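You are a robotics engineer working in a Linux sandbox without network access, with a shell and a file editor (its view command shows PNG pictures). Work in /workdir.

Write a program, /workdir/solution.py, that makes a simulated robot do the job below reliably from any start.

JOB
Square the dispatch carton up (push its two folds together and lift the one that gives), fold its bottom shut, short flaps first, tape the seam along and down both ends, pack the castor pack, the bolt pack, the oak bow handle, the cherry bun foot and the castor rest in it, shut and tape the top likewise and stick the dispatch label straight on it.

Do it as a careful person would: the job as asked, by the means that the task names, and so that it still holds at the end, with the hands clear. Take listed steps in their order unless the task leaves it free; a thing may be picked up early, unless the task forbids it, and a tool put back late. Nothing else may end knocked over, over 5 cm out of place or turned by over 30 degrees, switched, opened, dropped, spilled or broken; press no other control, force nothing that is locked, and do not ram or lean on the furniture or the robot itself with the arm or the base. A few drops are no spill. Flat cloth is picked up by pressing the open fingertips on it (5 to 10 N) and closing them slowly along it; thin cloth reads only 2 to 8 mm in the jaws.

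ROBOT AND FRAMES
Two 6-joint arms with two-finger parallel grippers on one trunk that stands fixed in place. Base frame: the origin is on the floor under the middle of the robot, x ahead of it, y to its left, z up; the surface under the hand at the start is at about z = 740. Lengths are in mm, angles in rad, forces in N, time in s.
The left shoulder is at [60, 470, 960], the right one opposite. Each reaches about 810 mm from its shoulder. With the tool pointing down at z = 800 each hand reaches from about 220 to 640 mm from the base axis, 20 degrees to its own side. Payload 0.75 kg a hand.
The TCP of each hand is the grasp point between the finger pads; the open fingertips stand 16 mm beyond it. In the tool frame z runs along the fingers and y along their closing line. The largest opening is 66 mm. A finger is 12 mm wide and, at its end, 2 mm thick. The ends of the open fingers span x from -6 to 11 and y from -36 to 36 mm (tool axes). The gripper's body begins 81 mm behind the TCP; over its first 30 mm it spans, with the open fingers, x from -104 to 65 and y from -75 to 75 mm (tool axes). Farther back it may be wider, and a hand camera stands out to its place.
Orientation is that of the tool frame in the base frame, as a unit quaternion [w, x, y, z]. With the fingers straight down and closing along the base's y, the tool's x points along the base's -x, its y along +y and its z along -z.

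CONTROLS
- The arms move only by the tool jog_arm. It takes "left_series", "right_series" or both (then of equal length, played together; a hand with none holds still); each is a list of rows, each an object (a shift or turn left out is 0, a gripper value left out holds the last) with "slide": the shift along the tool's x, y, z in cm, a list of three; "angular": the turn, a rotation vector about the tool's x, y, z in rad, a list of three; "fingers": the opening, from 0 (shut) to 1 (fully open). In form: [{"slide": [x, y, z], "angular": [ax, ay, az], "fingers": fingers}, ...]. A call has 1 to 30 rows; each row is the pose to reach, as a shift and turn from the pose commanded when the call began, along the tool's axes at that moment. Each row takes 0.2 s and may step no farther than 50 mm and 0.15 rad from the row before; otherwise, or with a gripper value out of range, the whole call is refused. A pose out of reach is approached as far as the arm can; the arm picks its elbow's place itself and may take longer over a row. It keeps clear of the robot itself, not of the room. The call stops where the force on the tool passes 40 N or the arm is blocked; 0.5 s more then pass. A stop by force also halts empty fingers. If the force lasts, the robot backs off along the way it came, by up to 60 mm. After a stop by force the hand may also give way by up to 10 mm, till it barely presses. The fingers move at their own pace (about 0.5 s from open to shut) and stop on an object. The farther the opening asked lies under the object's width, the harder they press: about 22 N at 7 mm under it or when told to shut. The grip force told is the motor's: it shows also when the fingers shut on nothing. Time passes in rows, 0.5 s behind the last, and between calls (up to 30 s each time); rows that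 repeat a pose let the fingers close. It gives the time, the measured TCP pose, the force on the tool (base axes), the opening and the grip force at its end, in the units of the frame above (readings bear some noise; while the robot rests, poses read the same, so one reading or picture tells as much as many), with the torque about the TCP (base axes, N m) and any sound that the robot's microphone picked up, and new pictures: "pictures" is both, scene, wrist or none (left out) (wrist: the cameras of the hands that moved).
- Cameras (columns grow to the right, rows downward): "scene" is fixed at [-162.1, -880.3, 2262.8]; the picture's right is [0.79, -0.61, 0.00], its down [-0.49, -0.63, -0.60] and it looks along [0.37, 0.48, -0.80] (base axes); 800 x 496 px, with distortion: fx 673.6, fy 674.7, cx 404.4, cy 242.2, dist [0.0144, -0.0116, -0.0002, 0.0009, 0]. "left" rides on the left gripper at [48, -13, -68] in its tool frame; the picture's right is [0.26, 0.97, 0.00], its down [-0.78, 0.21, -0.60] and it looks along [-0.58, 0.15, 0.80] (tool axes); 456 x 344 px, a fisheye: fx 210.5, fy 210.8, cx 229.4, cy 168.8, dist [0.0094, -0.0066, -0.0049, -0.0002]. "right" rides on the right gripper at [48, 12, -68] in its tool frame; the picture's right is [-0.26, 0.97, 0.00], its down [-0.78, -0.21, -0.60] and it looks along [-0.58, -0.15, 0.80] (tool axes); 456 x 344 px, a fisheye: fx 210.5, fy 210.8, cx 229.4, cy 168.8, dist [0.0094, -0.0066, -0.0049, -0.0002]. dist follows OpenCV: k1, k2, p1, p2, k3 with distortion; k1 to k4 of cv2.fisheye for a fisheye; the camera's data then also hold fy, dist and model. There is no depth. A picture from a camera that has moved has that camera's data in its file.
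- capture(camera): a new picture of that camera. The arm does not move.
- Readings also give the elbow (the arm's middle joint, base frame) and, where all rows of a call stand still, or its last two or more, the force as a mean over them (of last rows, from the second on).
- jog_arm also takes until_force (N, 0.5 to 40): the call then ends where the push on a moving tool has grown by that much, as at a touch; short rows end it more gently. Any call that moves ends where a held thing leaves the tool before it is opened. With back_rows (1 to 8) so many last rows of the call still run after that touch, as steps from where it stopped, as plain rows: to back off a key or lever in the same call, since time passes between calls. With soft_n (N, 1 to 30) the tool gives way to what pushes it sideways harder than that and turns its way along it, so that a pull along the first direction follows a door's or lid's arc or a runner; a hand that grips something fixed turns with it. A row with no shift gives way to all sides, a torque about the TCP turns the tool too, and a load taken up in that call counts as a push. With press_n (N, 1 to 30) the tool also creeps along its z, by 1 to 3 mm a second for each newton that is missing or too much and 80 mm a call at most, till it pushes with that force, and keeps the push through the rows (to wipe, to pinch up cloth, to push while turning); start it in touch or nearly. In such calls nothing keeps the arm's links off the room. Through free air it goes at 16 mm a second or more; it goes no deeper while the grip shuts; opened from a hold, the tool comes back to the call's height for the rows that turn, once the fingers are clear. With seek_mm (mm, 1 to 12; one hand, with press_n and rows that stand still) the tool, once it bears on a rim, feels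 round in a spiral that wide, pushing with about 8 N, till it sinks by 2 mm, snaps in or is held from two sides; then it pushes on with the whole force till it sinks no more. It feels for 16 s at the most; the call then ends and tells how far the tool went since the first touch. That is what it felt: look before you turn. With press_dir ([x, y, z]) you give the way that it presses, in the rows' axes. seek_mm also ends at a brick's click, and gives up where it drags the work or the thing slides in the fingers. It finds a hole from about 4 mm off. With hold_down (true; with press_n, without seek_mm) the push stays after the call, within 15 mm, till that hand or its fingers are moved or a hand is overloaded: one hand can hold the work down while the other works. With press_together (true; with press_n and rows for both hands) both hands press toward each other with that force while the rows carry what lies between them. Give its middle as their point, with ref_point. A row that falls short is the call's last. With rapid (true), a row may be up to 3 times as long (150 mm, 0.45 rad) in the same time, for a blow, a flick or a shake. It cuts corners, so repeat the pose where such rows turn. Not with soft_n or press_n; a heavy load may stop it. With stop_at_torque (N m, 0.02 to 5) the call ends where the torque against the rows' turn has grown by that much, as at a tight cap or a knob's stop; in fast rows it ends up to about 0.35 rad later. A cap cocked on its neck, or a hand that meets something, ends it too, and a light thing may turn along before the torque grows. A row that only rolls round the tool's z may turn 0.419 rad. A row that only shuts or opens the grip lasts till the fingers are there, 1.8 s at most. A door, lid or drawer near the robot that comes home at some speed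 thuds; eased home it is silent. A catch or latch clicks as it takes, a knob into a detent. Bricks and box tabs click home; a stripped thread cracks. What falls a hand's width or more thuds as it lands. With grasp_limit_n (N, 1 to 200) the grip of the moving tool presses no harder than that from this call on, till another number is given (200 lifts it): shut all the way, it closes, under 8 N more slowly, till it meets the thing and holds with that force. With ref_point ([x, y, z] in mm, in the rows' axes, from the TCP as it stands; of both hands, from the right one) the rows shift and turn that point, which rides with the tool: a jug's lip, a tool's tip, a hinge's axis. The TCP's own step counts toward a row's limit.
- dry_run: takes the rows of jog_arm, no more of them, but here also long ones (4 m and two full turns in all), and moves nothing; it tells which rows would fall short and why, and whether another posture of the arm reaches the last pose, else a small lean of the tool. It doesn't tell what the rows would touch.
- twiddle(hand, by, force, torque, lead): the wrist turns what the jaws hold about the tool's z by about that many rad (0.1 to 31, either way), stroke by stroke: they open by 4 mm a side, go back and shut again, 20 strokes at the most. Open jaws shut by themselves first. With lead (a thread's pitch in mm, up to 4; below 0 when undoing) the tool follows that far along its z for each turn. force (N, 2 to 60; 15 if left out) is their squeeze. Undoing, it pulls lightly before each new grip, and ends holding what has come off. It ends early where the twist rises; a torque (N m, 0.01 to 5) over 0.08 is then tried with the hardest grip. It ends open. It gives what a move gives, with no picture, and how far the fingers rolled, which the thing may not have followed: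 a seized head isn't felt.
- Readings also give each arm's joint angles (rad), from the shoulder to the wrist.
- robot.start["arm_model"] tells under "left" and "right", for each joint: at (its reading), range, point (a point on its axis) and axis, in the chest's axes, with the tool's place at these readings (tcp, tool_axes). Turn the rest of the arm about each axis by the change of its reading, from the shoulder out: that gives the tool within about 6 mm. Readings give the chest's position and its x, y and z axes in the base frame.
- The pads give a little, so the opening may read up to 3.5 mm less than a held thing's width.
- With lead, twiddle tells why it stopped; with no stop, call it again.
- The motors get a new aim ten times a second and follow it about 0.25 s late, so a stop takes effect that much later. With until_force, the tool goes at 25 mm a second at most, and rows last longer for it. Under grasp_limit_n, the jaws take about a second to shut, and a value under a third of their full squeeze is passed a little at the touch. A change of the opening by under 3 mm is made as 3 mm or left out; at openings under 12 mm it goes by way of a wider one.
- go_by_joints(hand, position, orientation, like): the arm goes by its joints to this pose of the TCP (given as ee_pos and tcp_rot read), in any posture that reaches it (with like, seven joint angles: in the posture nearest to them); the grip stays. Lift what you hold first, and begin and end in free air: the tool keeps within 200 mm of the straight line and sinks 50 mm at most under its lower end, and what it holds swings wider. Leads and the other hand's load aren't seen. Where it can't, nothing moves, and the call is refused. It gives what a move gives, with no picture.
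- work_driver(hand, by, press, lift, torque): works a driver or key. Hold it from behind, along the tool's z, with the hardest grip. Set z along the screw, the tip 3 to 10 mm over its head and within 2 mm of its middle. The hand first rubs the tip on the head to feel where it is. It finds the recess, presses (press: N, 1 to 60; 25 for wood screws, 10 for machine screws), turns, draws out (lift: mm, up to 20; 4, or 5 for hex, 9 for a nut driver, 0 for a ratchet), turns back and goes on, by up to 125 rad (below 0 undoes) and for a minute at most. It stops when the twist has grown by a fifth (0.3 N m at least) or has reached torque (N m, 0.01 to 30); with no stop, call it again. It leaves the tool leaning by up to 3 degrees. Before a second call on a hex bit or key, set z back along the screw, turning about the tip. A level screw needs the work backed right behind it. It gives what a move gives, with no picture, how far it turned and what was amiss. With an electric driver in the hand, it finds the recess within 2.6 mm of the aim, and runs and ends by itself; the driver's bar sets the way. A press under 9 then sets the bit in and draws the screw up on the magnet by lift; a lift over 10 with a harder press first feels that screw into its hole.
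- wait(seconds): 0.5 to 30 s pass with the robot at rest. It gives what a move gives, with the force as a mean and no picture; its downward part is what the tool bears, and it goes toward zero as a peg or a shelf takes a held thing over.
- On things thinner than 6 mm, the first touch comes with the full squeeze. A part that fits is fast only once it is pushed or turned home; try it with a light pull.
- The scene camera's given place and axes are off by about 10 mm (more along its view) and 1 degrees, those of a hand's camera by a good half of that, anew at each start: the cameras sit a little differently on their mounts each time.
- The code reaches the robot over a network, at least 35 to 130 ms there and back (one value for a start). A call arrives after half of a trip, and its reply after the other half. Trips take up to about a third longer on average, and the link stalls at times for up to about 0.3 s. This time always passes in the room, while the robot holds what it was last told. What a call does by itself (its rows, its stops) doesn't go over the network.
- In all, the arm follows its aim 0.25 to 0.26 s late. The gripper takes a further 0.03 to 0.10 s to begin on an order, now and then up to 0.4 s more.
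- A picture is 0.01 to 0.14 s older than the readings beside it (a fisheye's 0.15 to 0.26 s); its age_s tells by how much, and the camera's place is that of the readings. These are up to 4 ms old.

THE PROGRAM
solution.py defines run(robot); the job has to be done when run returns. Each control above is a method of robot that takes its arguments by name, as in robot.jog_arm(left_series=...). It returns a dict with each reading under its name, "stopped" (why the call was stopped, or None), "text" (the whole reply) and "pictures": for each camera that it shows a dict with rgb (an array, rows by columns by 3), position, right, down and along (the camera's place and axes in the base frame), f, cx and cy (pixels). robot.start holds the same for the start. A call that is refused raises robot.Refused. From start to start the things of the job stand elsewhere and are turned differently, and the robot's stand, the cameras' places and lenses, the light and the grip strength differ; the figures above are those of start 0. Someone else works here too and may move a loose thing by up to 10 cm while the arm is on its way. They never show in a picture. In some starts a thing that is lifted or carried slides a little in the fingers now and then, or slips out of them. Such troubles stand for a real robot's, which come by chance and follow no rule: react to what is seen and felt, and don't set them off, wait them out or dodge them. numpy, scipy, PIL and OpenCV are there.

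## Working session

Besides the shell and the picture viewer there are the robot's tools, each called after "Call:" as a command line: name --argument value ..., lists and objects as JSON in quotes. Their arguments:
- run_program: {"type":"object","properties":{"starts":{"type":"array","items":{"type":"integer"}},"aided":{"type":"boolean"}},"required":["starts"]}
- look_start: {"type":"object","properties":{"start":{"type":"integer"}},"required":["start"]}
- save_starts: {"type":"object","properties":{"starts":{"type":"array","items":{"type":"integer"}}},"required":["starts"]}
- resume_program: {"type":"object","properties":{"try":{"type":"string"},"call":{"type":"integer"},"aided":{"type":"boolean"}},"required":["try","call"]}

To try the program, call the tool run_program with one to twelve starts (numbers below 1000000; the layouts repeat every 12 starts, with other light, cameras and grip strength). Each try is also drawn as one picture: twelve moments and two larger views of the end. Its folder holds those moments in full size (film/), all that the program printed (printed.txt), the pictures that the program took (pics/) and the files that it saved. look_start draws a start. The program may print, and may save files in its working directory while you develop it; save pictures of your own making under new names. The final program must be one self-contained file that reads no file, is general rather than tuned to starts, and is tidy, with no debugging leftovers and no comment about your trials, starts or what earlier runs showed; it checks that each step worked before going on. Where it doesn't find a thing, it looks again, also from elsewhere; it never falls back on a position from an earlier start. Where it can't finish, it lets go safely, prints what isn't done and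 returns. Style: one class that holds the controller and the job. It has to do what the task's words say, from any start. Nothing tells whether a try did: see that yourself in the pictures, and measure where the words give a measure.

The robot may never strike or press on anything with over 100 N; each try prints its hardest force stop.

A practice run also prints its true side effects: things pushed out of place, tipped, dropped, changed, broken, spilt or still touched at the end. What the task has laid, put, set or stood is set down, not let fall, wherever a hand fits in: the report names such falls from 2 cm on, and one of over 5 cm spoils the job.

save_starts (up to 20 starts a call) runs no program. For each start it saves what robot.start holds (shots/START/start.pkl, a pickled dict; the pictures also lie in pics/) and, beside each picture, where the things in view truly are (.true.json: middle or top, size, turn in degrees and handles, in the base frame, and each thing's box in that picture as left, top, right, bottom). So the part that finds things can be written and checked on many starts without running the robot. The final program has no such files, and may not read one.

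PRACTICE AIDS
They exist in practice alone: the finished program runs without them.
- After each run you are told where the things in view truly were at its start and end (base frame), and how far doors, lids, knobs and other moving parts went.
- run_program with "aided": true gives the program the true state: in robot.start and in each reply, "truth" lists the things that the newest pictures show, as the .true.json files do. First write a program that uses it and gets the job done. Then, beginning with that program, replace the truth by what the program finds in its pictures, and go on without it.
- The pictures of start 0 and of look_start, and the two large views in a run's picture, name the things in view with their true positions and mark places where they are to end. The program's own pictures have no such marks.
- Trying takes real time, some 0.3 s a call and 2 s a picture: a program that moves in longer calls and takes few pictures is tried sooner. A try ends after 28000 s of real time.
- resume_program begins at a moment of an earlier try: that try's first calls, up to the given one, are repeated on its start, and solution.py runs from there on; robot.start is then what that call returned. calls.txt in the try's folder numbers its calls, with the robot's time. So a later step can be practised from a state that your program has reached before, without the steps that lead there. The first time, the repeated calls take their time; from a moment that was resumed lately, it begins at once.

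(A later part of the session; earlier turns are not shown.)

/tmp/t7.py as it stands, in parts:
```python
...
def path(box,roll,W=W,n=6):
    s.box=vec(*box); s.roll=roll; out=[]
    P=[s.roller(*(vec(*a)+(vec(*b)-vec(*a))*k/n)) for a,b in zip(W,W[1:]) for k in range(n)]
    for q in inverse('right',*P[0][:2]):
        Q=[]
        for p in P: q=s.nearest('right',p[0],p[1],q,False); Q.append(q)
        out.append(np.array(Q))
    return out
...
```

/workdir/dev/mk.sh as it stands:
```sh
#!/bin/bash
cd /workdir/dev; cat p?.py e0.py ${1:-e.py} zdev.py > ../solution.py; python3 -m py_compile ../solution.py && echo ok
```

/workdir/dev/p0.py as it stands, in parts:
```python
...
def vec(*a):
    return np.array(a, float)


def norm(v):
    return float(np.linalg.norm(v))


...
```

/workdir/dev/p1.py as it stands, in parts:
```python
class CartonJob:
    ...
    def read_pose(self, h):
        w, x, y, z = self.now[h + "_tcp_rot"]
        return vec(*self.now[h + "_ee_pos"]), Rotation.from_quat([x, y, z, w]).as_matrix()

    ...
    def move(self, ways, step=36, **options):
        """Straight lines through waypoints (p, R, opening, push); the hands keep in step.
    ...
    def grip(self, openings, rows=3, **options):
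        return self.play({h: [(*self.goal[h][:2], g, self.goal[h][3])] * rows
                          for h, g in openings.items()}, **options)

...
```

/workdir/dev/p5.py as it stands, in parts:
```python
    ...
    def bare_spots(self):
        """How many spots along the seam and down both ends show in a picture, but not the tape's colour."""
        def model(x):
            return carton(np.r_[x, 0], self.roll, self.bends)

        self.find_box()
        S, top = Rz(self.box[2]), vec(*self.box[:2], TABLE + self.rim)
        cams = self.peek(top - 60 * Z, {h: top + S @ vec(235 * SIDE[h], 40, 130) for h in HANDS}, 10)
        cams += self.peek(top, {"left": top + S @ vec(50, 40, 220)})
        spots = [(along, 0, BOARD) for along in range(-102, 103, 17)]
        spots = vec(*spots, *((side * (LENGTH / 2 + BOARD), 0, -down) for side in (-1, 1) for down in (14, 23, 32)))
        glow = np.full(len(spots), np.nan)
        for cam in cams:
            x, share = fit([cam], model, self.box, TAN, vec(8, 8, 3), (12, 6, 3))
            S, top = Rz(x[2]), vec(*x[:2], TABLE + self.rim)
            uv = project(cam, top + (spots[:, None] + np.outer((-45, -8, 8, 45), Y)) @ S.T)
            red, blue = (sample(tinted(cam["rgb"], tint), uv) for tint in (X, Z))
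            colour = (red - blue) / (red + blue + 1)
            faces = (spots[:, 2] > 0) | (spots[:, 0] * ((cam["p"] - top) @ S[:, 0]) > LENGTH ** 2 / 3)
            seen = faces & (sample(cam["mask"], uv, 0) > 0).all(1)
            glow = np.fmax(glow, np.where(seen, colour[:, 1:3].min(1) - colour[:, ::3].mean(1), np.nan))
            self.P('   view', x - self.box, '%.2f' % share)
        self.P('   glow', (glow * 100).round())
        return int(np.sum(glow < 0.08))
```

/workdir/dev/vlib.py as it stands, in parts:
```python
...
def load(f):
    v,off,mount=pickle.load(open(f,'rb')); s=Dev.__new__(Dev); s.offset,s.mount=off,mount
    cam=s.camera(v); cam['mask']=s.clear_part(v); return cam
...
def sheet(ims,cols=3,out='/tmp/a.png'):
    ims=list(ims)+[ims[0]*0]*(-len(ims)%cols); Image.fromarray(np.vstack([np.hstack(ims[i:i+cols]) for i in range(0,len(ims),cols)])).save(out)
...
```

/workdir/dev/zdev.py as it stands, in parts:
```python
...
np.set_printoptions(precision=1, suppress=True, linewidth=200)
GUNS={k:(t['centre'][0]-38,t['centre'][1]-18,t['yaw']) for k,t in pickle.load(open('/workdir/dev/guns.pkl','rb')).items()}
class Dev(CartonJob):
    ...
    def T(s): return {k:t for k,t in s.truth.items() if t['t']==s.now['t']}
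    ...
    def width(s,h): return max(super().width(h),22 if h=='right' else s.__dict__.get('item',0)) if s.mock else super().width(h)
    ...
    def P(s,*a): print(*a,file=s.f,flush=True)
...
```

View /tmp/a.png

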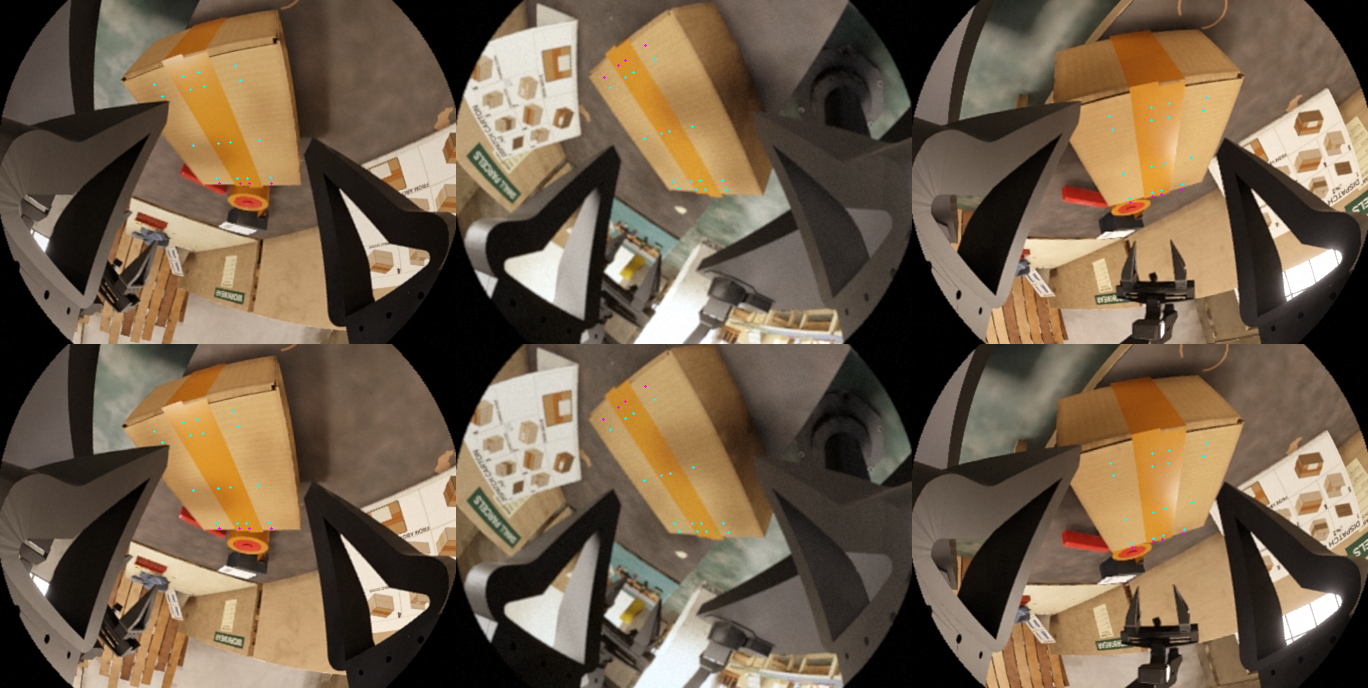

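```bash
cd /workdir; python3 - <<'E'
import sys; sys.path.insert(0,'/workdir/dev'); from ed import *
sub('p5','range(-102, 103, 17)','range(-85, 86, 17)')
E
cat dev/p6.py; dev/lg runs/081_start23 | tail -22 | cut -c1-200
```

```text
    # ------------------------------------------------------------ packing

    def fit_item(self, cams, item, x, span):
        def model(x):
            return lying(item.shape, x)

        middle = vec(*x[:2], TABLE + item.size[2] / 2)
        cams = [cam for cam in cams if sample(cam["mask"], project(cam, middle[None]))[0] > 0.5] or cams
        x = search(cams, model, x, item.tint, span, [0] if item.round else range(0, 180, 12))
        x, share = fit(cams, model, x, item.tint, vec(20, 20, 0.1 if item.round else 20), (6, 3), 4)
        return x, share - 0.1 / len(cams) ** 2

    def spot_item(self, cams, item):
        """The place on the table that looks most like an item, and how well it fits."""
        spots = grid(np.arange(200, 800, 8), np.arange(-150, 620, 8), [TABLE + 25])
        spots = spots[[gap(spot[None], self.box, self.bulk) > 15 for spot in spots]]
        ring, score = lathe((item.size[0] / 2 + 14, 0))[::2], 0
        for cam in cams:
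            image = tinted(cam["rgb"], item.tint, 2)
            around = np.percentile(sample(image, project(cam, spots[:, None] + ring)), 65, axis=1)
            score = np.maximum(score, sample(image * cam["mask"], project(cam, spots)) - np.maximum(around, 0))
        found = [(None, 0)]
        while len(found) < 9 and score.max() > 22:
            peak = spots[score.argmax()]
            score[np.linalg.norm(spots - peak, axis=1) < 45] = 0
            found.append(self.fit_item(cams, item, np.r_[peak[:2], 0], item.size[0] / 2))
        self.cands = sorted(found, key=lambda f: -f[1])[:3]
        return max(found, key=lambda f: f[1])

    def survey(self, items):
        """Look over the table's left part till the first of these items is found."""
        cams = []
        for target, eye in (((430, 330), (390, 330, 1100)), ((600, 260), (500, 260, 1080)),
                            ((350, 250), (330, 300, 1060)), ((480, 450), (420, 430, 1080)),
                            ((620, 80), (500, 180, 1100)), ((250, 120), (280, 220, 1080))):
            cam, = self.peek(vec(*target, TABLE), {"left": vec(*eye)}, 18)
            cams.append(dict(cam, mask=cam["mask"] * ~fill(cam, self.solids, 5)))
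            if len(cams) < 2:
                continue
            for item in items:
                spot, share = self.spot_item(cams, item)
                self.spots[item.name] = spot if share > 0.62 - 0.03 * len(cams) else None
            if self.spots[items[0].name] is not None:
                return

    def best_grasp(self, item, spot):
        """How good the best grasp of an item is, its two poses above and round the item, and where
        the middle of the item's underside then lies in the tool."""
        high = 10 + min(12, item.size[2] / 3)
        others = [(self.spots[other.name], other.size * (0.5, 0.5, 1)) for other in ITEMS
                  if other is not item and self.spots.get(other.name) is not None]
        options = []
        for head in spot[2] + np.arange(0, 360, 20 if item.round else 180):
            for side in (0,) if item.round else (0, -12, 12):
                R = Rz(head) @ Rx(side) @ leaning(0, item.lean)
                p = vec(*spot[:2], TABLE + high) - 6 * R[:, 2]
                ways, hand = [(p - 75 * R[:, 2], R), (p, R)], p + HAND_OUTLINE @ R.T
                room = min([20, gap(hand, self.box, self.bulk), *(gap(hand, *other) for other in others)])
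                merit = self.posture("left", ways)[0]
                options.append((merit - abs(side) / 200 + (room - 20) / 100, merit > 0.03, ways))
        _, possible, ways = max(options, key=lambda option: option[0] + option[1])
        return possible, ways, 6 * Z - high * leaning(0, item.lean)[2]

    def pull_closer(self, item, spot, far):
        """Bring an item from the edge of the reach to where the hand can take it from above: a pack
        that lies crosswise is raked by its far edge, anything else is gripped."""
        h, out = "left", heading(spot[:2] - shoulder("left")[:2])
        askew = 0 if item.round else wrap(spot[2] - out, 180)
        rake = item.size[1] > 30 and abs(askew) > 50
        turn = wrap(askew + 90, 180) if rake else askew - np.clip(askew, -30, 30) * (item.size[1] < 30)
        ahead, back = Rz(out + turn) @ X, -far * Rz(out) @ X
        tip = vec(*spot[:2], TABLE + 12) + rake * (ahead * (item.size[1] / 2 + 4) + (item.size[2] - 12) * Z)
        for lean in range(12, 41, 2):
            R = Rz(out + turn) @ Rx(-min(10, lean - 12) * sind(turn)) @ leaning(0, lean)
            if self.posture(h, [at_tip(tip + 45 * Z, R), at_tip(tip, R)])[0] > 0.05:
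                break
        self.P('pull', item.name, rake, lean, turn, far)
        opening, push = (36, -4 * Z) if rake else (FULL_OPEN, None)
        self.swing({h: [at_tip(tip + 90 * Z - 25 * ahead, R, opening), at_tip(tip, R), at_tip(tip + back, R)]})
        self.move({h: [at_tip(tip + 45 * Z, R)]}, step=20)
        self.move({h: [at_tip(tip, R, opening, push)]}, step=12)
        if not rake:
            self.grip({h: 0}, 4)
        self.move({h: [at_tip(tip + back, R, None, push)]}, step=12)
        self.grip({h: opening})
        self.move({h: [at_tip(tip + back + 90 * Z, R)]}, step=20)
        return spot + back

    def pick(self, item):
        """Take an item from the table."""
        h, spot = "left", self.spots[item.name]
        for _ in range(5):
            possible, ways, _ = self.best_grasp(item, spot)
            if not possible:
                home = unit(shoulder(h) * (1, 1, 0) - spot * (1, 1, 0))
                far = next((far for far in range(10, 200, 10) if self.best_grasp(item, spot + far * home)[0]), 150)
                spot = self.pull_closer(item, spot, far + 15)
                continue
            self.swing({h: [(*ways[0], FULL_OPEN), ways[1]]}, hold=1)
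            before = spot
            spot, share = self.fit_item([self.sight(h)], item, spot, 36)
            if share < 0.45:
                raise Trouble(f"the {item.name} is not where it was")
            possible, (above, (p, R)), sole = self.best_grasp(item, spot)
            if possible and norm(spot[:2] - before[:2]) < 15 and norm(rotvec(R @ self.goal[h][1].T)) < 1:
                break
        else:
            raise Trouble(f"the {item.name} is out of reach")
        self.move({h: [above, (p, R)]}, step=15)
        if self.pose(h)[0][2] > p[2] + 8:
            raise Trouble(f"a finger came down on the {item.name}")
        self.grip({h: 0}, 4)
        self.P('   grip %.1f' % self.width(h), self.pose(h)[0] - p)
        if abs(self.width(h) - item.grip) > 7:
            self.grip({h: FULL_OPEN})
            raise Trouble(f"the {item.name} was not gripped properly")
        self.carried[h] = sole + grid([-55, 55], [-25, 25], [0])
        self.move({h: [(p + 60 * Z, R)]}, step=15)

    def stow(self, item):
        """Set the held item down in the carton."""
        h, (along, across, base), half = "left", item.place, item.size[1] / 2
        sole = self.carried[h].mean(0)
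        rail = vec(0, 0, -96) - sole
        tilt = min(range(36), key=lambda t: abs(norm(rail) * sind(t) + half * (1 - cosd(t)) - abs(across)))

        def way(k, up, opening=0):
            R = Rx(k * tilt * np.sign(across)) @ leaning(180, 24 + k * (item.lean - 24))
            bottom = vec(k * along, -(R @ rail)[1], FLOOR + base + half * sind(tilt) + up)
            return self.finger(bottom + R @ (TIP * Z - sole), R, opening)

        over = self.rim + FLAP + 20 - base
        p, R = self.goal[h][:2]
        home = shoulder(h)[:2] - p[:2]
        self.move({h: [(vec(*(p[:2] + unit(home) * max(0, norm(home) - 480)), way(0, over)[0][2]), R)]}, step=25)
        if not self.fit_box([self.sight("right")]):
            self.find_box()
        self.swing({h: [way(0, over), way(1, 0)]})
        self.move({h: [way(1, 95 - base)]}, step=15)
        self.make_up(h)
        self.move({h: [way(1, 20), way(1, -3)]}, step=10)
        self.P('   down', self.pose(h)[0] - self.goal[h][0])
        if self.width(h) < 6:
            raise Trouble(f"the {item.name} has slipped out")
        opening = min(FULL_OPEN, self.width(h) + 12)
        self.grip({h: opening})
        self.forget_load(h)
        self.move({h: [way(1, 50, opening), way(1, 95 - base, opening), way(0, over, opening)]}, step=15)
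        self.trim[h] = np.zeros(6)
        self.P(self.n, item.name, IT(self))

    def pack_first(self, items):
        """Pack the first of the items that are left; one that slips out over the carton is in it."""
        h, item, inside = "left", items[0], False
        for attempt in range(6):
            try:
                if not self.holds(h):
                    if attempt or self.spots.get(item.name) is None:
                        self.survey(items)
                    if self.spots[item.name] is None:
                        break
                    self.pick(item)
                self.stow(item)
                inside = True
                break
            except Trouble as trouble:
                self.P('  !!', trouble)
                inside = gap(self.tip(h)[None], self.box, self.bulk + 100 * Z) < 0
                self.draw_back()
                if self.width(h) < 6:
                    self.forget_load(h)
                self.find_box()
        if not inside or self.holds(h):
            raise Trouble(f"the {item.name} could not be packed")
        self.spots[item.name] = None

    def pack(self):
        self.bring_to(MIDDLE)
        for k in range(len(ITEMS)):
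            self.pack_first(ITEMS[k:])
        self.find_box()
257 castor pack pc [8, -52, 23] y-5 t3
 item 259 bolt pac [458 282.7 136.5] q0.86 err [-8 -0.3] 0.5
 grip 47.1 [1.2 -0.6 -0.3]
 fit 264 [387.5 -11.9 90.6 -1.1] q0.78 err [-6.5 -1.9 0.6]
 down [-2.7 -4 6.5]
269 bolt pack pc [6, -59, 23] y-2 t3 | pb [-10, 7, 21] y0 t3
pull oak bow handle False 30 0.0 65
 item 278 oak bow [607 179.6 151.9] q0.81 err [-8 0.6] 0.9
 grip 14.8 [2.2 -1.2 2.6]
 fit 283 [389.7 -12.6 90.6 -1.1] q0.84 err [-6.3 -2.6 0.6]
 down [-4 -3.4 9.4]
288 oak bow handle pc [8, -58, 23] y-2 t3 | pb [-9, 5, 21] y-1 t3 | ho [-1, 64, 22] y-1 t0
 item 290 cherry b [529.5 418 0 ] q0.90 err [-8.5 0 ] 15.0
 grip 52.0 [2.6 -1.4 0.2]
 MOVED 294 cherry bun foot [535.0, 419.0, 816.0] [383.0, 588.0, 765.0]
 >> 294 heard: thud | stopped in row 7 (left hand): the held thing left the tool; the commanded pose is now the measured one
 !! a move ended early: stopped in row 7 (left hand): the held thing left the tool; the commanded pose is now the measured one
 MOVED 295 cherry bun foot [383.0, 588.0, 765.0] [259.0, 595.0, 19.0]
 >> 295 heard: thud
 fit 300 [392.5 -14.6 90.9 0.2] q0.86 err [-8.5 -1.6 0.9] [-0.5 -0 -0.4] [0.5 -0.4 -0 ]
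Traceback run:1812 g:1957 pack:1631 pack_first:1625 Trouble('the cherry bun foot could not be packed')
real 803 s, sim 608 s
```

```bash
cd /workdir; cat > /tmp/it.py <<'E'
import pickle,sys,numpy as np
np.set_printoptions(precision=0,suppress=True)
r=pickle.load(open(sys.argv[1]+'/rec.pkl','rb')); a,b=int(sys.argv[2]),int(sys.argv[3])
for i,x in list(enumerate(r,1))[a-1:b]:
    o=f"{i} t={x.get('t')} "
    h='left'
    if h+'_ee_pos' in x: o+=f"{np.array(x[h+'_ee_pos'])} F{np.array(x[h+'_force'])} w{x[h+'_grip_width']} f{x[h+'_finger_force']} {x.get('heard')} {str(x['stopped'])[:70]}"
    for t in x.get('truth') or []:
        if sys.argv[4] in t['name']: o+=f" {t['centre']} y{t['yaw']} t{t['tilt']}"
    print(o)
E
python3 /tmp/it.py runs/081_start23 284 300 bun; sed -n 284,296p runs/081_start23/calls.txt | cut -c1-150
```

```text
284 t=540.7 [391. -15. 985.] F[-4.  4. -1.] w14.8 f32.2 None None [538.0, 418.0, 759.0] y165.0 t0
285 t=543.1 [350. -19. 866.] F[-4.  6. -1.] w14.8 f32.2 None None [538.0, 418.0, 759.0] y165.0 t0
286 t=546.0 [346. -21. 775.] F[-5.  6. 10.] w14.8 f31.8 None None [538.0, 418.0, 759.0] y165.0 t0
287 t=547.4 [346. -24. 777.] F[-6.  6. 11.] w25.6 f0.1 None None [538.0, 418.0, 759.0] y165.0 t0
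288 t=551.4 [394. -13. 982.] F[ 3. -5.  1.] w26.8 f0.1 None None [538.0, 418.0, 759.0] y165.0 t0
289 t=554.8 [518. 420. 840.] F[0. 1. 1.] w65.8 f0.0 None None [538.0, 418.0, 759.0] y165.0 t0
290 t=None  [538.0, 418.0, 759.0] y165.0 t0
291 t=556.7 [537. 415. 770.] F[-3. -1.  1.] w65.8 f0.0 None None [538.0, 418.0, 759.0] y165.0 t0
292 t=558.7 [539. 413. 770.] F[-1.  0.  0.] w52.0 f31.7 None None [539.0, 417.0, 759.0] y165.0 t0
293 t=560.1 [536. 415. 827.] F[-1.  0. -2.] w52.0 f31.7 None None [535.0, 419.0, 816.0] y165.0 t0
294 t=562.1 [538. 418. 974.] F[ 0.  1. -2.] w0.0 f24.4 thud stopped in row 7 (left hand): the held thing left the tool; the comman [383.0, 588.0, 765.0] y-99.0 t171
295 t=564.3 [ 537.  419. 1092.] F[-4.  0. -1.] w0.0 f25.2 thud None [259.0, 595.0, 19.0] y97.0 t0
296 t=565.2 [ 538.  419. 1092.] F[ 3. -0.  1.] w0.0 f25.1 None None [259.0, 595.0, 19.0] y97.0 t0
297 t=566.0 [ 537.  419. 1092.] F[ 2. -1.  1.] w0.0 f24.7 None None [259.0, 595.0, 19.0] y97.0 t0
298 t=568.8 [ 345.  112. 1052.] F[ 2. -3.  1.] w65.5 f0.0 None None [259.0, 595.0, 19.0] y97.0 t0
299 t=None  [259.0, 595.0, 19.0] y97.0 t0
300 t=None  [259.0, 595.0, 19.0] y97.0 t0
284 540.7 s jog_arm
285 543.1 s jog_arm
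286 546.0 s jog_arm
287 547.4 s jog_arm
288 551.4 s jog_arm
289 554.8 s jog_arm
290 554.9 s capture
291 556.7 s jog_arm
292 558.7 s jog_arm
293 560.1 s jog_arm
294 562.1 s jog_arm
295 564.3 s jog_arm
296 565.2 s go_by_joints
```

```bash
cd /workdir; dev/lg runs/081_start23 | sed -n 20,62p | cut -c1-150; for d in runs/076_start*; do echo $d; dev/lg $d | grep -E 'left the tool|slipped' | cut -c1-150; done; grep -l 'left the tool' runs/*/log.txt
```

```text
[67] fold_short_flaps t=142.6 C[306, -9, 876] y-88 t90 a=87.7 lbo=88 rbo=88 
 fit 78 [417.9 -79.8 135.7 -1.9] q0.87 err [-8.6 -0.3 0.7] [-3 0.8 0.9] [0.9 0.1 0.1]
[78] shift t=167.1 C[363, -139, 876] y-45 t90 a=87.9 lbo=88 rbo=88 
[87] flat 4 t=179.9 C[358, -145, 876] y-44 t90 fbo=3 
[94] flat 0 t=189.5 C[354, -149, 876] y-45 t90 bat=-2 ft=8 
 fit 99 [410.5 -81.9 134 1.8] q0.88 err [-10 0.6 -0 ] [-2.3 -1.6 1.4] [0.9 0.7 0.3]
[99] fold_long_flaps t=199.4 C[359, -144, 876] y-46 t90 a=90.5 babo=53 fbo=51 lbo=88 rbo=88 
 find tape gun [508.6 -341.6 -8.8] 0.9668874172185431
 near [0.2 0.1 0.2] 1.0
 near [0 0.4 -0 ] 0.9349593495934959
 in hand [0.4 6.1 66.5 -1.3] 0.56
109 measured g57 tw-0.6 true [-324 102 -66] model [-322 98 -68] F [-0.3 -0.3 -5.5]
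 fit 112 [409.7 -82.1 134.8 2.1] q0.89 err [-10.8 0.4 0.8]
 astride 4
 in hand [0.3 6.2 75.9 3.5] 0.19
117 measured g54 tw-0.5 true [-177 -3 -7] model [-186 -1 -5] F [3 3.3 -3.6]
118 (-160, -56, -35) g54 tw-0.3 true [-151 -2 -62] model [-161 -1 -58] F [-3.9 -3.5 -5.9]
119 (-135, -52, -35, (8, 1)) g54 tw4.7 true [-134 -4 -62] model [-131 -3 -48] F [-10.8 -3.8 -4.1]
 >> 120 heard: rip
120 (-135, -6, -25, (7, 3)) g55 tw7.0 true [-133 -7 -16] model [-123 -6 2] F [-4.8 1 -5.5]
 in hand [4.1 6.1 74.3 0.8] 0.49
121 measured g55 tw7.0 true [-133 -7 -16] model [-123 -6 2] F [-4.8 1 -5.5]
 >> 122 heard: rip
122 (-65, 13, 20, (2, -14)) g54 tw10.5 true [-125 2 8] model [-93 8 3] F [-8.4 -2.2 3 ]
 >> 123 heard: snap
 in hand [2.5 6.2 76.5 1.7] 0.34
125 measured g52 tw-0.3 true [-184 19 -23] model [-46 12 -13] F [-0.1 -0.2 -3.9]
126 (20, 13, 23, (2, -14)) g52 tw0.5 true [-135 17 -22] model [7 12 -13] F [-7.2 3.4 -4.7]
 in hand [2.4 6.1 75.3 3 ] 0.26
127 measured g52 tw0.5 true [-135 17 -22] model [7 12 -13] F [-7.2 3.4 -4.7]
 >> 128 heard: rip, rip
128 (100, 13, 35, (2, -11)) g50 tw8.8 true [-61 -5 11] model [110 3 5] F [-1.6 2.8 0.9]
 in hand [4.7 6.4 78.9 1.7] 0.38
129 measured g50 tw9.1 true [-61 -4 11] model [110 3 5] F [-1.6 2.8 0.9]
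 >> 130 heard: rip, rip
130 (136, -8, 62, (-1, -3)) g50 tw4.5 true [-23 -13 13] model [136 -3 4] F [-0.5 1.6 3.4]
131 (144, -10, 62, (-1, -3)) g49 tw4.3 true [-20 -14 12] model [138 -3 4] F [-5.2 3.8 0.9]
 >> 132 heard: rip
132 (152, -10, 62, (-1, -3)) g50 tw4.4 true [-17 -14 12] model [142 -4 4] F [-5 4.3 1.8]
133 (160, -10, 62, (-1, -3)) g49 tw4.2 true [-8 -15 12] model [150 -4 4] F [-4.8 3.7 1.5]
134 (168, -10, 62, (-1, -3)) g49 tw4.2 true [-1 -15 12] model [158 -4 4] F [-5.4 4.1 1.2]
 in hand [3.3 6.5 82.5 4.2] 0.22
135 measured g49 tw4.2 true [-1 -15 12] model [158 -4 4] F [-5.4 4.1 1.2]
runs/076_start18
runs/076_start21
runs/076_start22
runs/076_start23
 >> 170 stopped in row 25 (right hand): the held thing left the tool; the commanded pose is now the measured one
 !! lay_tape a move ended early: stopped in row 25 (right hand): the held thing left the tool; the commanded pose is now the measured one
runs/076_start25
 >> 343 stopped in row 9 (right hand): the held thing left the tool; the commanded pose is now the measured one
 !! return_gun a move ended early: stopped in row 9 (right hand): the held thing left the tool; the commanded pose is now the measured one
runs/076_start27
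runs/076_start28
 >> 193 stopped in row 6 (right hand): the held thing left the tool; the commanded pose is now the measured one
 !! lay_tape a move ended early: stopped in row 6 (right hand): the held thing left the tool; the commanded pose is now the measured one
Traceback run:1773 g:1916 seal:1720 insist:733 lay_tape:1701 take_gun:1300 move:632 play:1908 play:604 Trouble('a move ended early: stopped in row 6 (
runs/076_start29
runs/043_start6/log.txt
runs/076_start23/log.txt
runs/076_start25/log.txt
runs/076_start28/log.txt
runs/081_start23/log.txt
```

```bash
cd /workdir; cat > dev/e_x.py <<'E'
def exp(s):
    h='left'; p,R=s.goal[h][:2]
    s.P('axes',R[:,0],R[:,1])
    for k in range(1,14):
        try: s.move({h:[(p+min(k,8)*20*Z,R)]},step=25)
        except Trouble as t: s.P('!!',t)
        t=s.truth['cherry bun foot']; q,C=s.read_pose(h)
        s.P(s.n,s.now['t'],q,C.T@(vec(*t['centre'])-q),t['tilt'],t['yaw'],s.width(h),s.now['left_finger_force'])
E
sh dev/mk.sh e_x.py; python3 dev/mock.py runs/081_start23 293 | tail -2; python3 - <<'E'
import sys; sys.path.insert(0,'dev')
from vlib import *
ims=[]
import glob
for f in sorted(glob.glob('runs/081_start23/views/1[01]*_r.pkl'))[-5:]+sorted(glob.glob('runs/081_start23/views/17*_r.pkl'))[-1:]:
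    print(f); ims.append(load(f)['rgb'])
sheet(ims)
E
```

```text
ok
real 0 s, sim 570 s
runs/081_start23/views/101_r.pkl
runs/081_start23/views/103_r.pkl
runs/081_start23/views/105_r.pkl
runs/081_start23/views/109_r.pkl
runs/081_start23/views/117_r.pkl
runs/081_start23/views/179_r.pkl
```

Call:
resume_program --try "runs/081_start23" --call 293 --aided true

```text
start 23: the program ran to its end; ended at 571 s after 13 calls; force stops 0; side effects: none; picture: runs/083_start23/film.png
truly, at the start (base frame, mm): castor pack middle [684.0, 342.0, 757.0], turned -152.0 degrees; dispatch carton inside top [430.0, 19.0, 828.0], turned -102.0 degrees; bolt pack middle [466.0, 283.0, 755.0], turned -44.0 degrees; oak bow handle middle [673.0, 146.0, 755.0], turned -48.0 degrees; cherry bun foot middle [538.0, 418.0, 759.0], turned 165.0 degrees; castor rest middle [366.0, 281.0, 749.0], turned -48.0 degrees; dispatch label middle [444.0, -547.0, 815.0], turned -63.0 degrees; dispatch carton back bottom flap middle [347.0, -138.0, 752.0], turned to 0.0 degrees (shut 90.0, open 0.0); dispatch carton right bottom flap middle [344.0, -173.0, 745.0], turned to -0.0 degrees (shut 90.0, open 0.0); dispatch carton front bottom flap middle [382.0, 29.0, 742.0], turned to 0.0 degrees (shut 90.0, open 0.0); dispatch carton left bottom flap middle [393.0, 62.0, 749.0], turned to 0.0 degrees (shut 90.0, open 0.0); dispatch carton back wall middle [439.0, -157.0, 752.0], turned to 178.0 degrees (shut 90.0, open 0.0); dispatch carton right wall middle [432.0, -191.0, 745.0], turned to 2.0 degrees (shut 90.0, open 0.0); dispatch carton left wall middle [481.0, 44.0, 749.0], turned to 2.0 degrees (shut 90.0, open 0.0); dispatch carton back top flap middle [531.0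, -176.0, 752.0], turned to 0.0 degrees (shut 90.0, open 0.0); dispatch carton right top flap middle [520.0, -210.0, 745.0], turned to -0.0 degrees (shut 90.0, open 0.0)
truly, at the end (base frame, mm): dispatch carton middle [488.0, -13.0, 792.0], turned -90.0 degrees; castor pack middle [459.0, -5.0, 763.0], turned 88.0 degrees; dispatch carton inside top [401.0, -13.0, 748.0], turned -90.0 degrees; bolt pack middle [396.0, -22.0, 761.0], turned -91.0 degrees; oak bow handle middle [337.0, -14.0, 762.0], turned -91.0 degrees; cherry bun foot middle [378.0, 423.0, 759.0], turned 178.0 degrees; castor rest middle [366.0, 281.0, 749.0], turned -48.0 degrees; dispatch label middle [444.0, -547.0, 815.0], turned -63.0 degrees; dispatch carton right top flap middle [401.0, -135.0, 882.0], turned to -0.0 degrees (shut 90.0, open 0.0); dispatch carton back top flap middle [314.0, -13.0, 886.0], turned to 0.4 degrees (shut 90.0, open 0.0); dispatch carton front top flap middle [487.0, -13.0, 886.0], turned to 0.8 degrees (shut 90.0, open 0.0); dispatch carton right wall middle [401.0, -135.0, 792.0], turned to 90.0 degrees (shut 90.0, open 0.0); dispatch carton back wall middle [314.0, -13.0, 792.0], turned to 90.0 degrees (shut 90.0, open 0.0); dispatch carton left top flap middle [401.0, 109.0, 882.0], turned to 0.4 degrees (shut 90.0, open 0.0); dispatch carton right bottom flap middle [401.0, -91.0, 746.0], turned to 89.9 degrees (shut 90.0, open 0.0); dispatch carton back bottom flap middle [357.0, -13.0, 742.0], turned to 90.1 degrees (shut 90.0, open 0.0)
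truly, parts that move: dispatch carton back bottom flap turns from 90 (shut) to 0 (open) degrees: 0 at the start, -1.5 to 90.3 on the way, 90.1 at the end; dispatch carton right bottom flap turns from 90 (shut) to 0 (open) degrees: -0 at the start, -0 to 147.3 on the way, 89.9 at the end; dispatch carton front bottom flap turns from 90 (shut) to 0 (open) degrees: 0 at the start, -1.5 to 90.3 on the way, 90.1 at the end; dispatch carton left bottom flap turns from 90 (shut) to 0 (open) degrees: 0 at the start, 0 to 147.5 on the way, 89.9 at the end; dispatch carton back wall turns from 90 (shut) to 0 (open) degrees: 178 at the start, 45 to 178 on the way, 90 at the end; dispatch carton right wall turns from 90 (shut) to 0 (open) degrees: 2 at the start, 2 to 135 on the way, 90 at the end; dispatch carton left wall turns from 90 (shut) to 0 (open) degrees: 2 at the start, 2 to 135 on the way, 90 at the end; dispatch carton back top flap turns from 90 (shut) to 0 (open) degrees: 0 at the start, -2.5 to 2 on the way, 0.4 at the end
```

View /tmp/a.png

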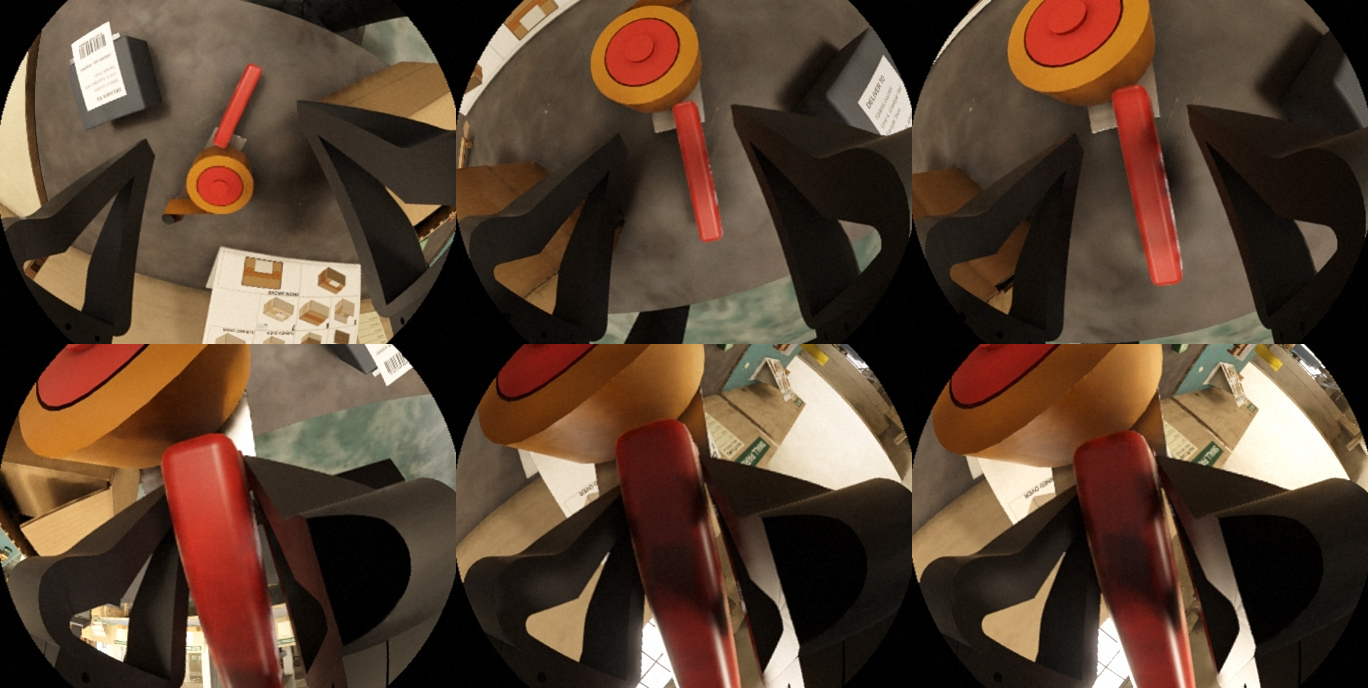

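```bash
cd /workdir; dev/lg runs/083_start23 | cut -c1-170; grep -n 'RED\b' dev/p0.py; sed -n '/^def tinted/,/^def search/p' dev/p0.py
```

```text
resumed 293 0.4
axes [-0.9 0.3 -0.2] [0.3 0.9 0 ]
294 561.0 [535.8 415.8 847.8] [3.7 2.4 10.4] 1 165.0 52.0 32.3
295 561.8 [536.3 415.8 867.1] [4 2.3 9.6] 1 165.0 52.0 32.4
296 562.6 [536.4 415.8 887.7] [3.8 1.3 10.2] 0 165.0 52.0 32.1
 >> 297 heard: thud | stopped in row 1 (left hand): the held thing left the tool; the commanded pose is now the measured one
!! a move ended early: stopped in row 1 (left hand): the held thing left the tool; the commanded pose is now the measured one
297 563.8 [536.3 416.4 908.8] [177.1 -62 97.1] 2 180.0 0.0 25.6
 >> 298 stopped in row 1 (left hand): the held thing left the tool; the commanded pose is now the measured one
!! a move ended early: stopped in row 1 (left hand): the held thing left the tool; the commanded pose is now the measured one
298 564.7 [535.6 417.2 920.7] [179.8 -65.3 120.1] 0 178.0 0.0 25.0
299 565.7 [536.1 416.8 946 ] [188.2 -64.2 143 ] 0 178.0 0.0 24.8
300 566.5 [536 417.7 966.7] [192.7 -66.6 163 ] 0 178.0 0.0 25.0
301 567.3 [537.3 418.2 986.2] [197.7 -69.8 181.8] 0 178.0 0.0 25.1
302 568.1 [537.6 418.3 987.1] [198.1 -70.1 182.6] 0 178.0 0.0 25.2
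303 568.9 [537.7 418.3 987.4] [198.7 -70.2 182.5] 0 178.0 0.0 24.9
304 569.7 [537.7 418.5 987.8] [198.7 -70.4 182.9] 0 178.0 0.0 24.4
305 570.5 [537.8 418.5 988.1] [198.8 -70.5 183.2] 0 178.0 0.0 24.9
306 571.2 [537.9 418.5 988.1] [199.3 -70.6 182.7] 0 178.0 0.0 24.5
real 15 s, sim 571 s
320:TAN, RED = (1, 0, -1), (1, -1.5, 0)
def tinted(rgb, tint, blur=0.6):
    """A picture's channels mixed so that one colour stands out."""
    return gaussian_filter(rgb @ vec(*tint), blur)


def outline(cam, solids, spacing):
    """Points on the silhouette of convex solids: the weights that mix the solids' corners into
    them, their directions and their outward normals."""
    def seen(points):
        local = (points - cam["p"]) @ facing
        return local[:, :2] / np.maximum(local[:, 2:], 1)

    corners, first, hulls, rows = np.vstack(solids), 0, [], []
    facing = axes(corners.mean(0) - cam["p"], cam["R"][:, 1])
    for solid in solids:
        hull = first + cv2.convexHull(seen(solid).astype(np.float32), returnPoints=False)[:, 0]
        first += len(solid)
        ring = seen(corners[hull])
        out = (np.roll(ring, -1, 0) - ring) @ [[0, -1], [1, 0]]
        out /= np.linalg.norm(out, axis=1, keepdims=True) + 1e-9
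        hulls.append((out, (out * ring).sum(1)))
        ahead = spacing / 2
        for a, b, normal in zip(hull, np.roll(hull, -1), out):
            length = norm(corners[b] - corners[a])
            marks = np.arange(ahead, length, spacing)
            rows += [(a, b, mark / length, *normal) for mark in marks]
            ahead += len(marks) * spacing - length
    rows = np.array(rows)
    A, B = np.eye(first)[rows[:, :2].astype(int).T]
    W, N = A + rows[:, 2:3] * (B - A), rows[:, 3:] @ facing[:, :2].T
    free = np.all([(seen(W @ corners + N * step) @ out.T > limit).any(1)
                   for out, limit in hulls for step in (0.2, 5)], 0)
    T = (B - A) @ corners
    return W[free], (T / np.linalg.norm(T, axis=1, keepdims=True))[free], N[free]


def search(cams, model, x, tint, span, turns):
```

```bash
cd /workdir; cat > /tmp/slide.py <<'E'
import pickle,sys,numpy as np
from scipy.spatial.transform import Rotation
np.set_printoptions(precision=0,suppress=True)
for d in sys.argv[1:]:
    r=pickle.load(open(d+'/rec.pkl','rb')); last={}; out=[]; now={}
    for i,x in enumerate(r,1):
        now.update(x)
        if 'left_ee_pos' not in x: continue
        for h in ('left','right'):
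            w,a,b,c=now[h+'_tcp_rot']; R=Rotation.from_quat([a,b,c,w]).as_matrix(); p=np.array(now[h+'_ee_pos'])
            for t in x.get('truth') or []:
                if 'carton' in t['name']: continue
                k=(h,t['name'])
                c=np.array(t['centre'])
                if 'gun' in t['name']: v=np.array(t['handles'][0])-c; c=np.array(t['handles'][0])-v*.45
                rel=R.T@(c-p)
                held=now[h+'_finger_force']>5 and np.linalg.norm(rel)<70 and (now[h+'_grip_width']>5 or 'label' in t['name'])
                if held and k in last and last[k][0]>=i-3 and np.linalg.norm(rel-last[k][1])>(9 if 'gun' in t['name'] else 4.5) and t['foot_top_z'][0]>775: out.append(f"{i}:{t['name'].split()[-1]}{rel-last[k][1]}")
                if held: last[k]=(i,rel)
    print(d,*out)
E
python3 /tmp/slide.py runs/074_start* runs/076_start* runs/081_start* | sed 's/\. */ /g; s/\[ */[/g; s/  */ /g' | cut -c1-420
```

```text
runs/074_start12 117:gun[7 6 9 ] 123:gun[-11 3 -7 ] 137:gun[14 -10 3 ] 188:pack[3 2 -7 ] 189:pack[6 1 6 ] 212:handle[2 1 -5 ] 213:handle[-1 -4 -3 ] 231:foot[2 0 -7 ] 243:rest[1 2 -5 ] 244:rest[3 -2 5 ] 305:gun[7 7 9 ] 311:gun[-12 5 -7 ] 325:gun[14 -12 1 ] 345:label[-4 -29 4 ] 348:label[-11 -3 12 ] 351:label[1 28 -4 ] 354:label[10 -1 -43 ] 356:label[1 1 4 ] 358:label[3 -1 4 ] 360:label[40 -0 -28 ]
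runs/074_start14 117:gun[-8 -7 -16 ] 123:gun[19 -5 12 ] 137:gun[-8 9 -7 ] 188:pack[3 -1 -9 ] 189:pack[11 -1 11 ] 200:pack[5 3 -5 ] 227:handle[5 -0 -9 ] 228:handle[-1 -4 -6 ] 237:foot[-0 -5 0 ] 239:foot[1 1 -6 ] 251:rest[2 5 -5 ] 252:rest[2 -3 7 ] 319:gun[13 -2 12 ] 330:gun[-10 4 -4 ] 345:gun[13 -1 13 ] 356:gun[-10 5 -4 ] 371:gun[13 -1 13 ] 385:gun[-12 4 -6 ] 416:gun[-9 -9 -16 ] 422:gun[21 -6 12 ] 430:gun[6 6 5 ] 436:
runs/074_start16 109:gun[-3 10 -1 ] 117:gun[9 5 15 ] 123:gun[-16 -3 -10 ] 137:gun[16 5 3 ] 188:pack[1 2 -5 ] 189:pack[9 -0 9 ] 200:pack[4 0 -6 ] 212:handle[5 1 -4 ] 213:handle[-1 -4 -5 ] 224:foot[4 3 -3 ] 240:rest[0 4 -6 ] 241:rest[2 -3 6 ] 294:gun[-3 10 -1 ] 302:gun[10 8 15 ] 308:gun[-17 -5 -10 ] 316:gun[-1 -8 -5 ] 322:gun[18 3 4 ]
runs/074_start20 142:gun[6 -7 -2 ] 194:pack[4 -0 3 ] 205:pack[-6 1 -4 ] 217:handle[-1 -4 -4 ] 229:foot[-4 1 -5 ] 241:rest[-4 5 -7 ] 242:rest[2 -4 5 ] 323:gun[5 -8 -3 ] 343:label[8 -28 4 ] 346:label[-6 -3 9 ] 348:label[-1 27 -5 ] 351:label[13 -3 -41 ] 355:label[2 -0 6 ] 357:label[44 -4 -26 ]
runs/076_start18 196:pack[16 0 -11 ] 197:pack[9 2 10 ] 208:pack[6 7 -3 ] 220:handle[7 9 -2 ] 221:handle[-1 -4 -7 ] 232:foot[10 4 -5 ] 244:rest[3 -0 -4 ] 245:rest[4 -1 5 ] 348:label[2 -26 3 ] 351:label[-2 -1 5 ] 358:label[7 -4 -42 ] 360:label[2 -1 5 ] 363:label[18 -1 21 ]
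runs/076_start21 197:pack[4 -2 -6 ] 198:pack[7 -0 6 ] 209:pack[2 -1 -5 ] 221:handle[4 2 -5 ] 222:handle[-2 -2 -4 ] 240:foot[2 -2 -6 ] 267:rest[5 2 -4 ] 268:rest[2 -2 5 ] 373:label[-3 -31 4 ] 376:label[-4 1 -2 ] 383:label[12 -3 -42 ] 386:label[4 -1 6 ] 388:label[14 -4 20 ]
runs/076_start22 117:gun[7 7 10 ] 123:gun[-11 1 -7 ] 137:gun[11 -7 3 ] 190:pack[-4 2 -5 ] 191:pack[8 -2 6 ] 216:pack[-6 3 -8 ] 228:handle[-8 3 -7 ] 229:handle[-2 -5 -1 ] 240:foot[3 0 -4 ] 252:rest[-4 10 -9 ] 253:rest[3 -6 8 ] 314:gun[7 7 9 ] 320:gun[-13 3 -6 ] 334:gun[13 -9 3 ] 356:label[-4 -28 3 ] 359:label[-8 -9 11 ] 366:label[13 -7 -44 ] 369:label[2 0 4 ] 371:label[14 -3 23 ]
runs/076_start23
runs/076_start25 114:gun[10 5 3 ] 128:gun[-7 7 -4 ] 142:gun[12 -11 -1 ] 312:gun[10 5 2 ] 326:gun[-8 10 -4 ] 340:gun[10 -13 0 ] 386:gun[10 4 3 ] 400:gun[-7 11 -4 ] 414:gun[10 -14 -0 ] 445:label[-9 -24 7 ] 448:label[4 4 12 ] 455:label[10 -2 -39 ] 458:label[4 0 7 ] 460:label[15 -0 20 ]
runs/076_start27 117:gun[8 7 9 ] 123:gun[-12 2 -7 ] 137:gun[10 -10 3 ] 190:pack[-2 -1 5 ] 191:pack[-8 -1 -8 ] 202:pack[-3 -1 4 ] 214:handle[-1 -1 7 ] 215:handle[2 4 4 ] 226:foot[1 -1 6 ] 238:rest[1 -5 8 ] 239:rest[-3 3 -7 ] 300:gun[9 8 9 ] 306:gun[-13 4 -7 ] 320:gun[14 -11 1 ] 342:label[-6 -26 3 ] 352:label[15 -2 -40 ] 355:label[2 1 4 ] 357:label[12 1 20 ]
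runs/076_start28 109:gun[1 10 -2 ] 137:gun[1 9 -2 ] 165:gun[1 10 -2 ]
runs/076_start29 117:gun[6 4 8 ] 123:gun[-10 4 -6 ] 137:gun[9 -11 1 ] 306:gun[7 5 8 ] 312:gun[-10 6 -6 ] 326:gun[10 -11 -1 ] 348:label[-3 -28 4 ] 351:label[-9 -7 11 ] 358:label[9 -4 -38 ] 361:label[4 1 8 ] 363:label[15 -1 20 ]
runs/081_start14 108:gun[-1 -13 -3 ] 116:gun[-9 -2 -13 ] 122:gun[20 -3 11 ] 136:gun[-8 8 -2 ] 192:pack[3 -1 -9 ] 193:pack[11 0 11 ] 208:pack[5 3 -2 ] 220:handle[4 3 -4 ] 221:handle[-1 -3 -5 ] 230:foot[1 -5 0 ] 232:foot[-0 1 -6 ] 244:rest[1 6 -6 ] 245:rest[3 -4 8 ] 297:gun[-0 -13 -3 ] 311:gun[22 -4 12 ] 325:gun[-9 12 -3 ] 348:gun[-1 -13 -4 ] 362:gun[21 -5 11 ] 370:gun[5 6 5 ] 376:gun[-9 12 -2 ] 399:gun[-1 -13 -3 ] 413
runs/081_start23 253:pack[8 -1 -6 ] 254:pack[7 2 8 ] 265:pack[5 1 -4 ] 284:handle[5 -2 -5 ] 285:handle[-2 -1 -5 ]
runs/081_start28 108:gun[-3 19 -0 ] 116:gun[14 1 15 ] 122:gun[-11 -4 -11 ] 136:gun[13 1 5 ] 191:pack[1 1 -4 ] 192:pack[8 0 9 ] 203:pack[3 1 -5 ] 215:handle[6 0 -4 ] 216:handle[-1 -4 -4 ] 227:foot[4 3 -3 ] 239:rest[-1 4 -5 ] 240:rest[3 -3 7 ] 293:gun[-4 19 -1 ] 307:gun[-14 -4 -10 ] 315:gun[-2 -7 -5 ] 321:gun[20 -1 4 ] 345:label[21 32 9 ] 348:label[-0 -16 -1 ] 355:label[9 -6 -43 ] 358:label[2 -0 5 ] 360:label[19 -1 21 
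runs/081_start30 130:gun[9 -1 5 ] 219:pack[15 0 -11 ] 220:pack[9 1 11 ] 231:pack[9 7 -1 ] 243:handle[7 8 -2 ] 244:handle[-1 -4 -7 ] 255:foot[11 5 -5 ] 267:rest[4 2 -3 ] 268:rest[4 -2 5 ] 320:gun[9 -2 4 ] 381:label[1 -28 3 ] 384:label[-1 -2 6 ] 387:label[2 27 -4 ] 390:label[9 -5 -42 ] 392:label[1 -1 4 ] 395:label[17 -0 20 ]
runs/081_start31 108:gun[17 20 13 ] 116:gun[14 -0 11 ] 122:gun[-20 8 -17 ] 130:gun[-3 -12 -7 ] 133:gun[3 10 7 ] 139:gun[22 -8 22 ] 142:gun[0 -12 -10 ] 157:gun[16 19 13 ] 165:gun[14 -1 10 ] 171:gun[-20 8 -16 ] 179:gun[-3 -12 -7 ] 182:gun[4 10 7 ] 188:gun[20 -8 16 ] 191:gun[0 -11 -11 ] 206:gun[17 18 13 ] 214:gun[14 -1 10 ] 220:gun[-21 7 -16 ] 228:gun[-4 -12 -8 ] 231:gun[4 10 7 ] 237:gun[21 -10 16 ] 240:gun[-0 -11 -11 ]
runs/081_start32 156:gun[8 -8 3 ] 202:gun[9 -7 -2 ] 259:pack[5 -0 4 ] 270:pack[-7 1 -4 ] 295:handle[-9 1 -4 ] 307:foot[-4 1 -5 ] 319:rest[-5 4 -5 ] 320:rest[2 -3 5 ] 400:gun[8 -8 -3 ] 424:label[8 -27 3 ] 427:label[-6 -2 8 ] 431:label[-1 27 -3 ] 434:label[12 -3 -41 ] 437:label[2 -0 5 ] 439:label[15 -1 20 ]
```

```bash
cd /workdir; cat > dev/e_x.py <<'E'
def exp(s):
    h='left'; p,R=s.goal[h][:2]
    s.grip({h:0},6,grasp_limit_n=8)
    s.P(s.n,s.now['t'],s.width(h),s.now['left_finger_force'])
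    for k in range(1,16):
        try: s.move({h:[(p+min(k,11)*20*Z,R)]},step=25)
        except Trouble as t: s.P('!!',t)
        t=s.truth['cherry bun foot']; q,C=s.read_pose(h)
        s.P(s.n,s.now['t'],q,C.T@(vec(*t['centre'])-q),t['centre'],t['tilt'],s.width(h),s.now['left_finger_force'])
        if s.width(h)<5: break
E
sh dev/mk.sh e_x.py; python3 dev/mock.py runs/081_start23 291 | tail -2
```

```text
ok
real 0 s, sim 570 s
```

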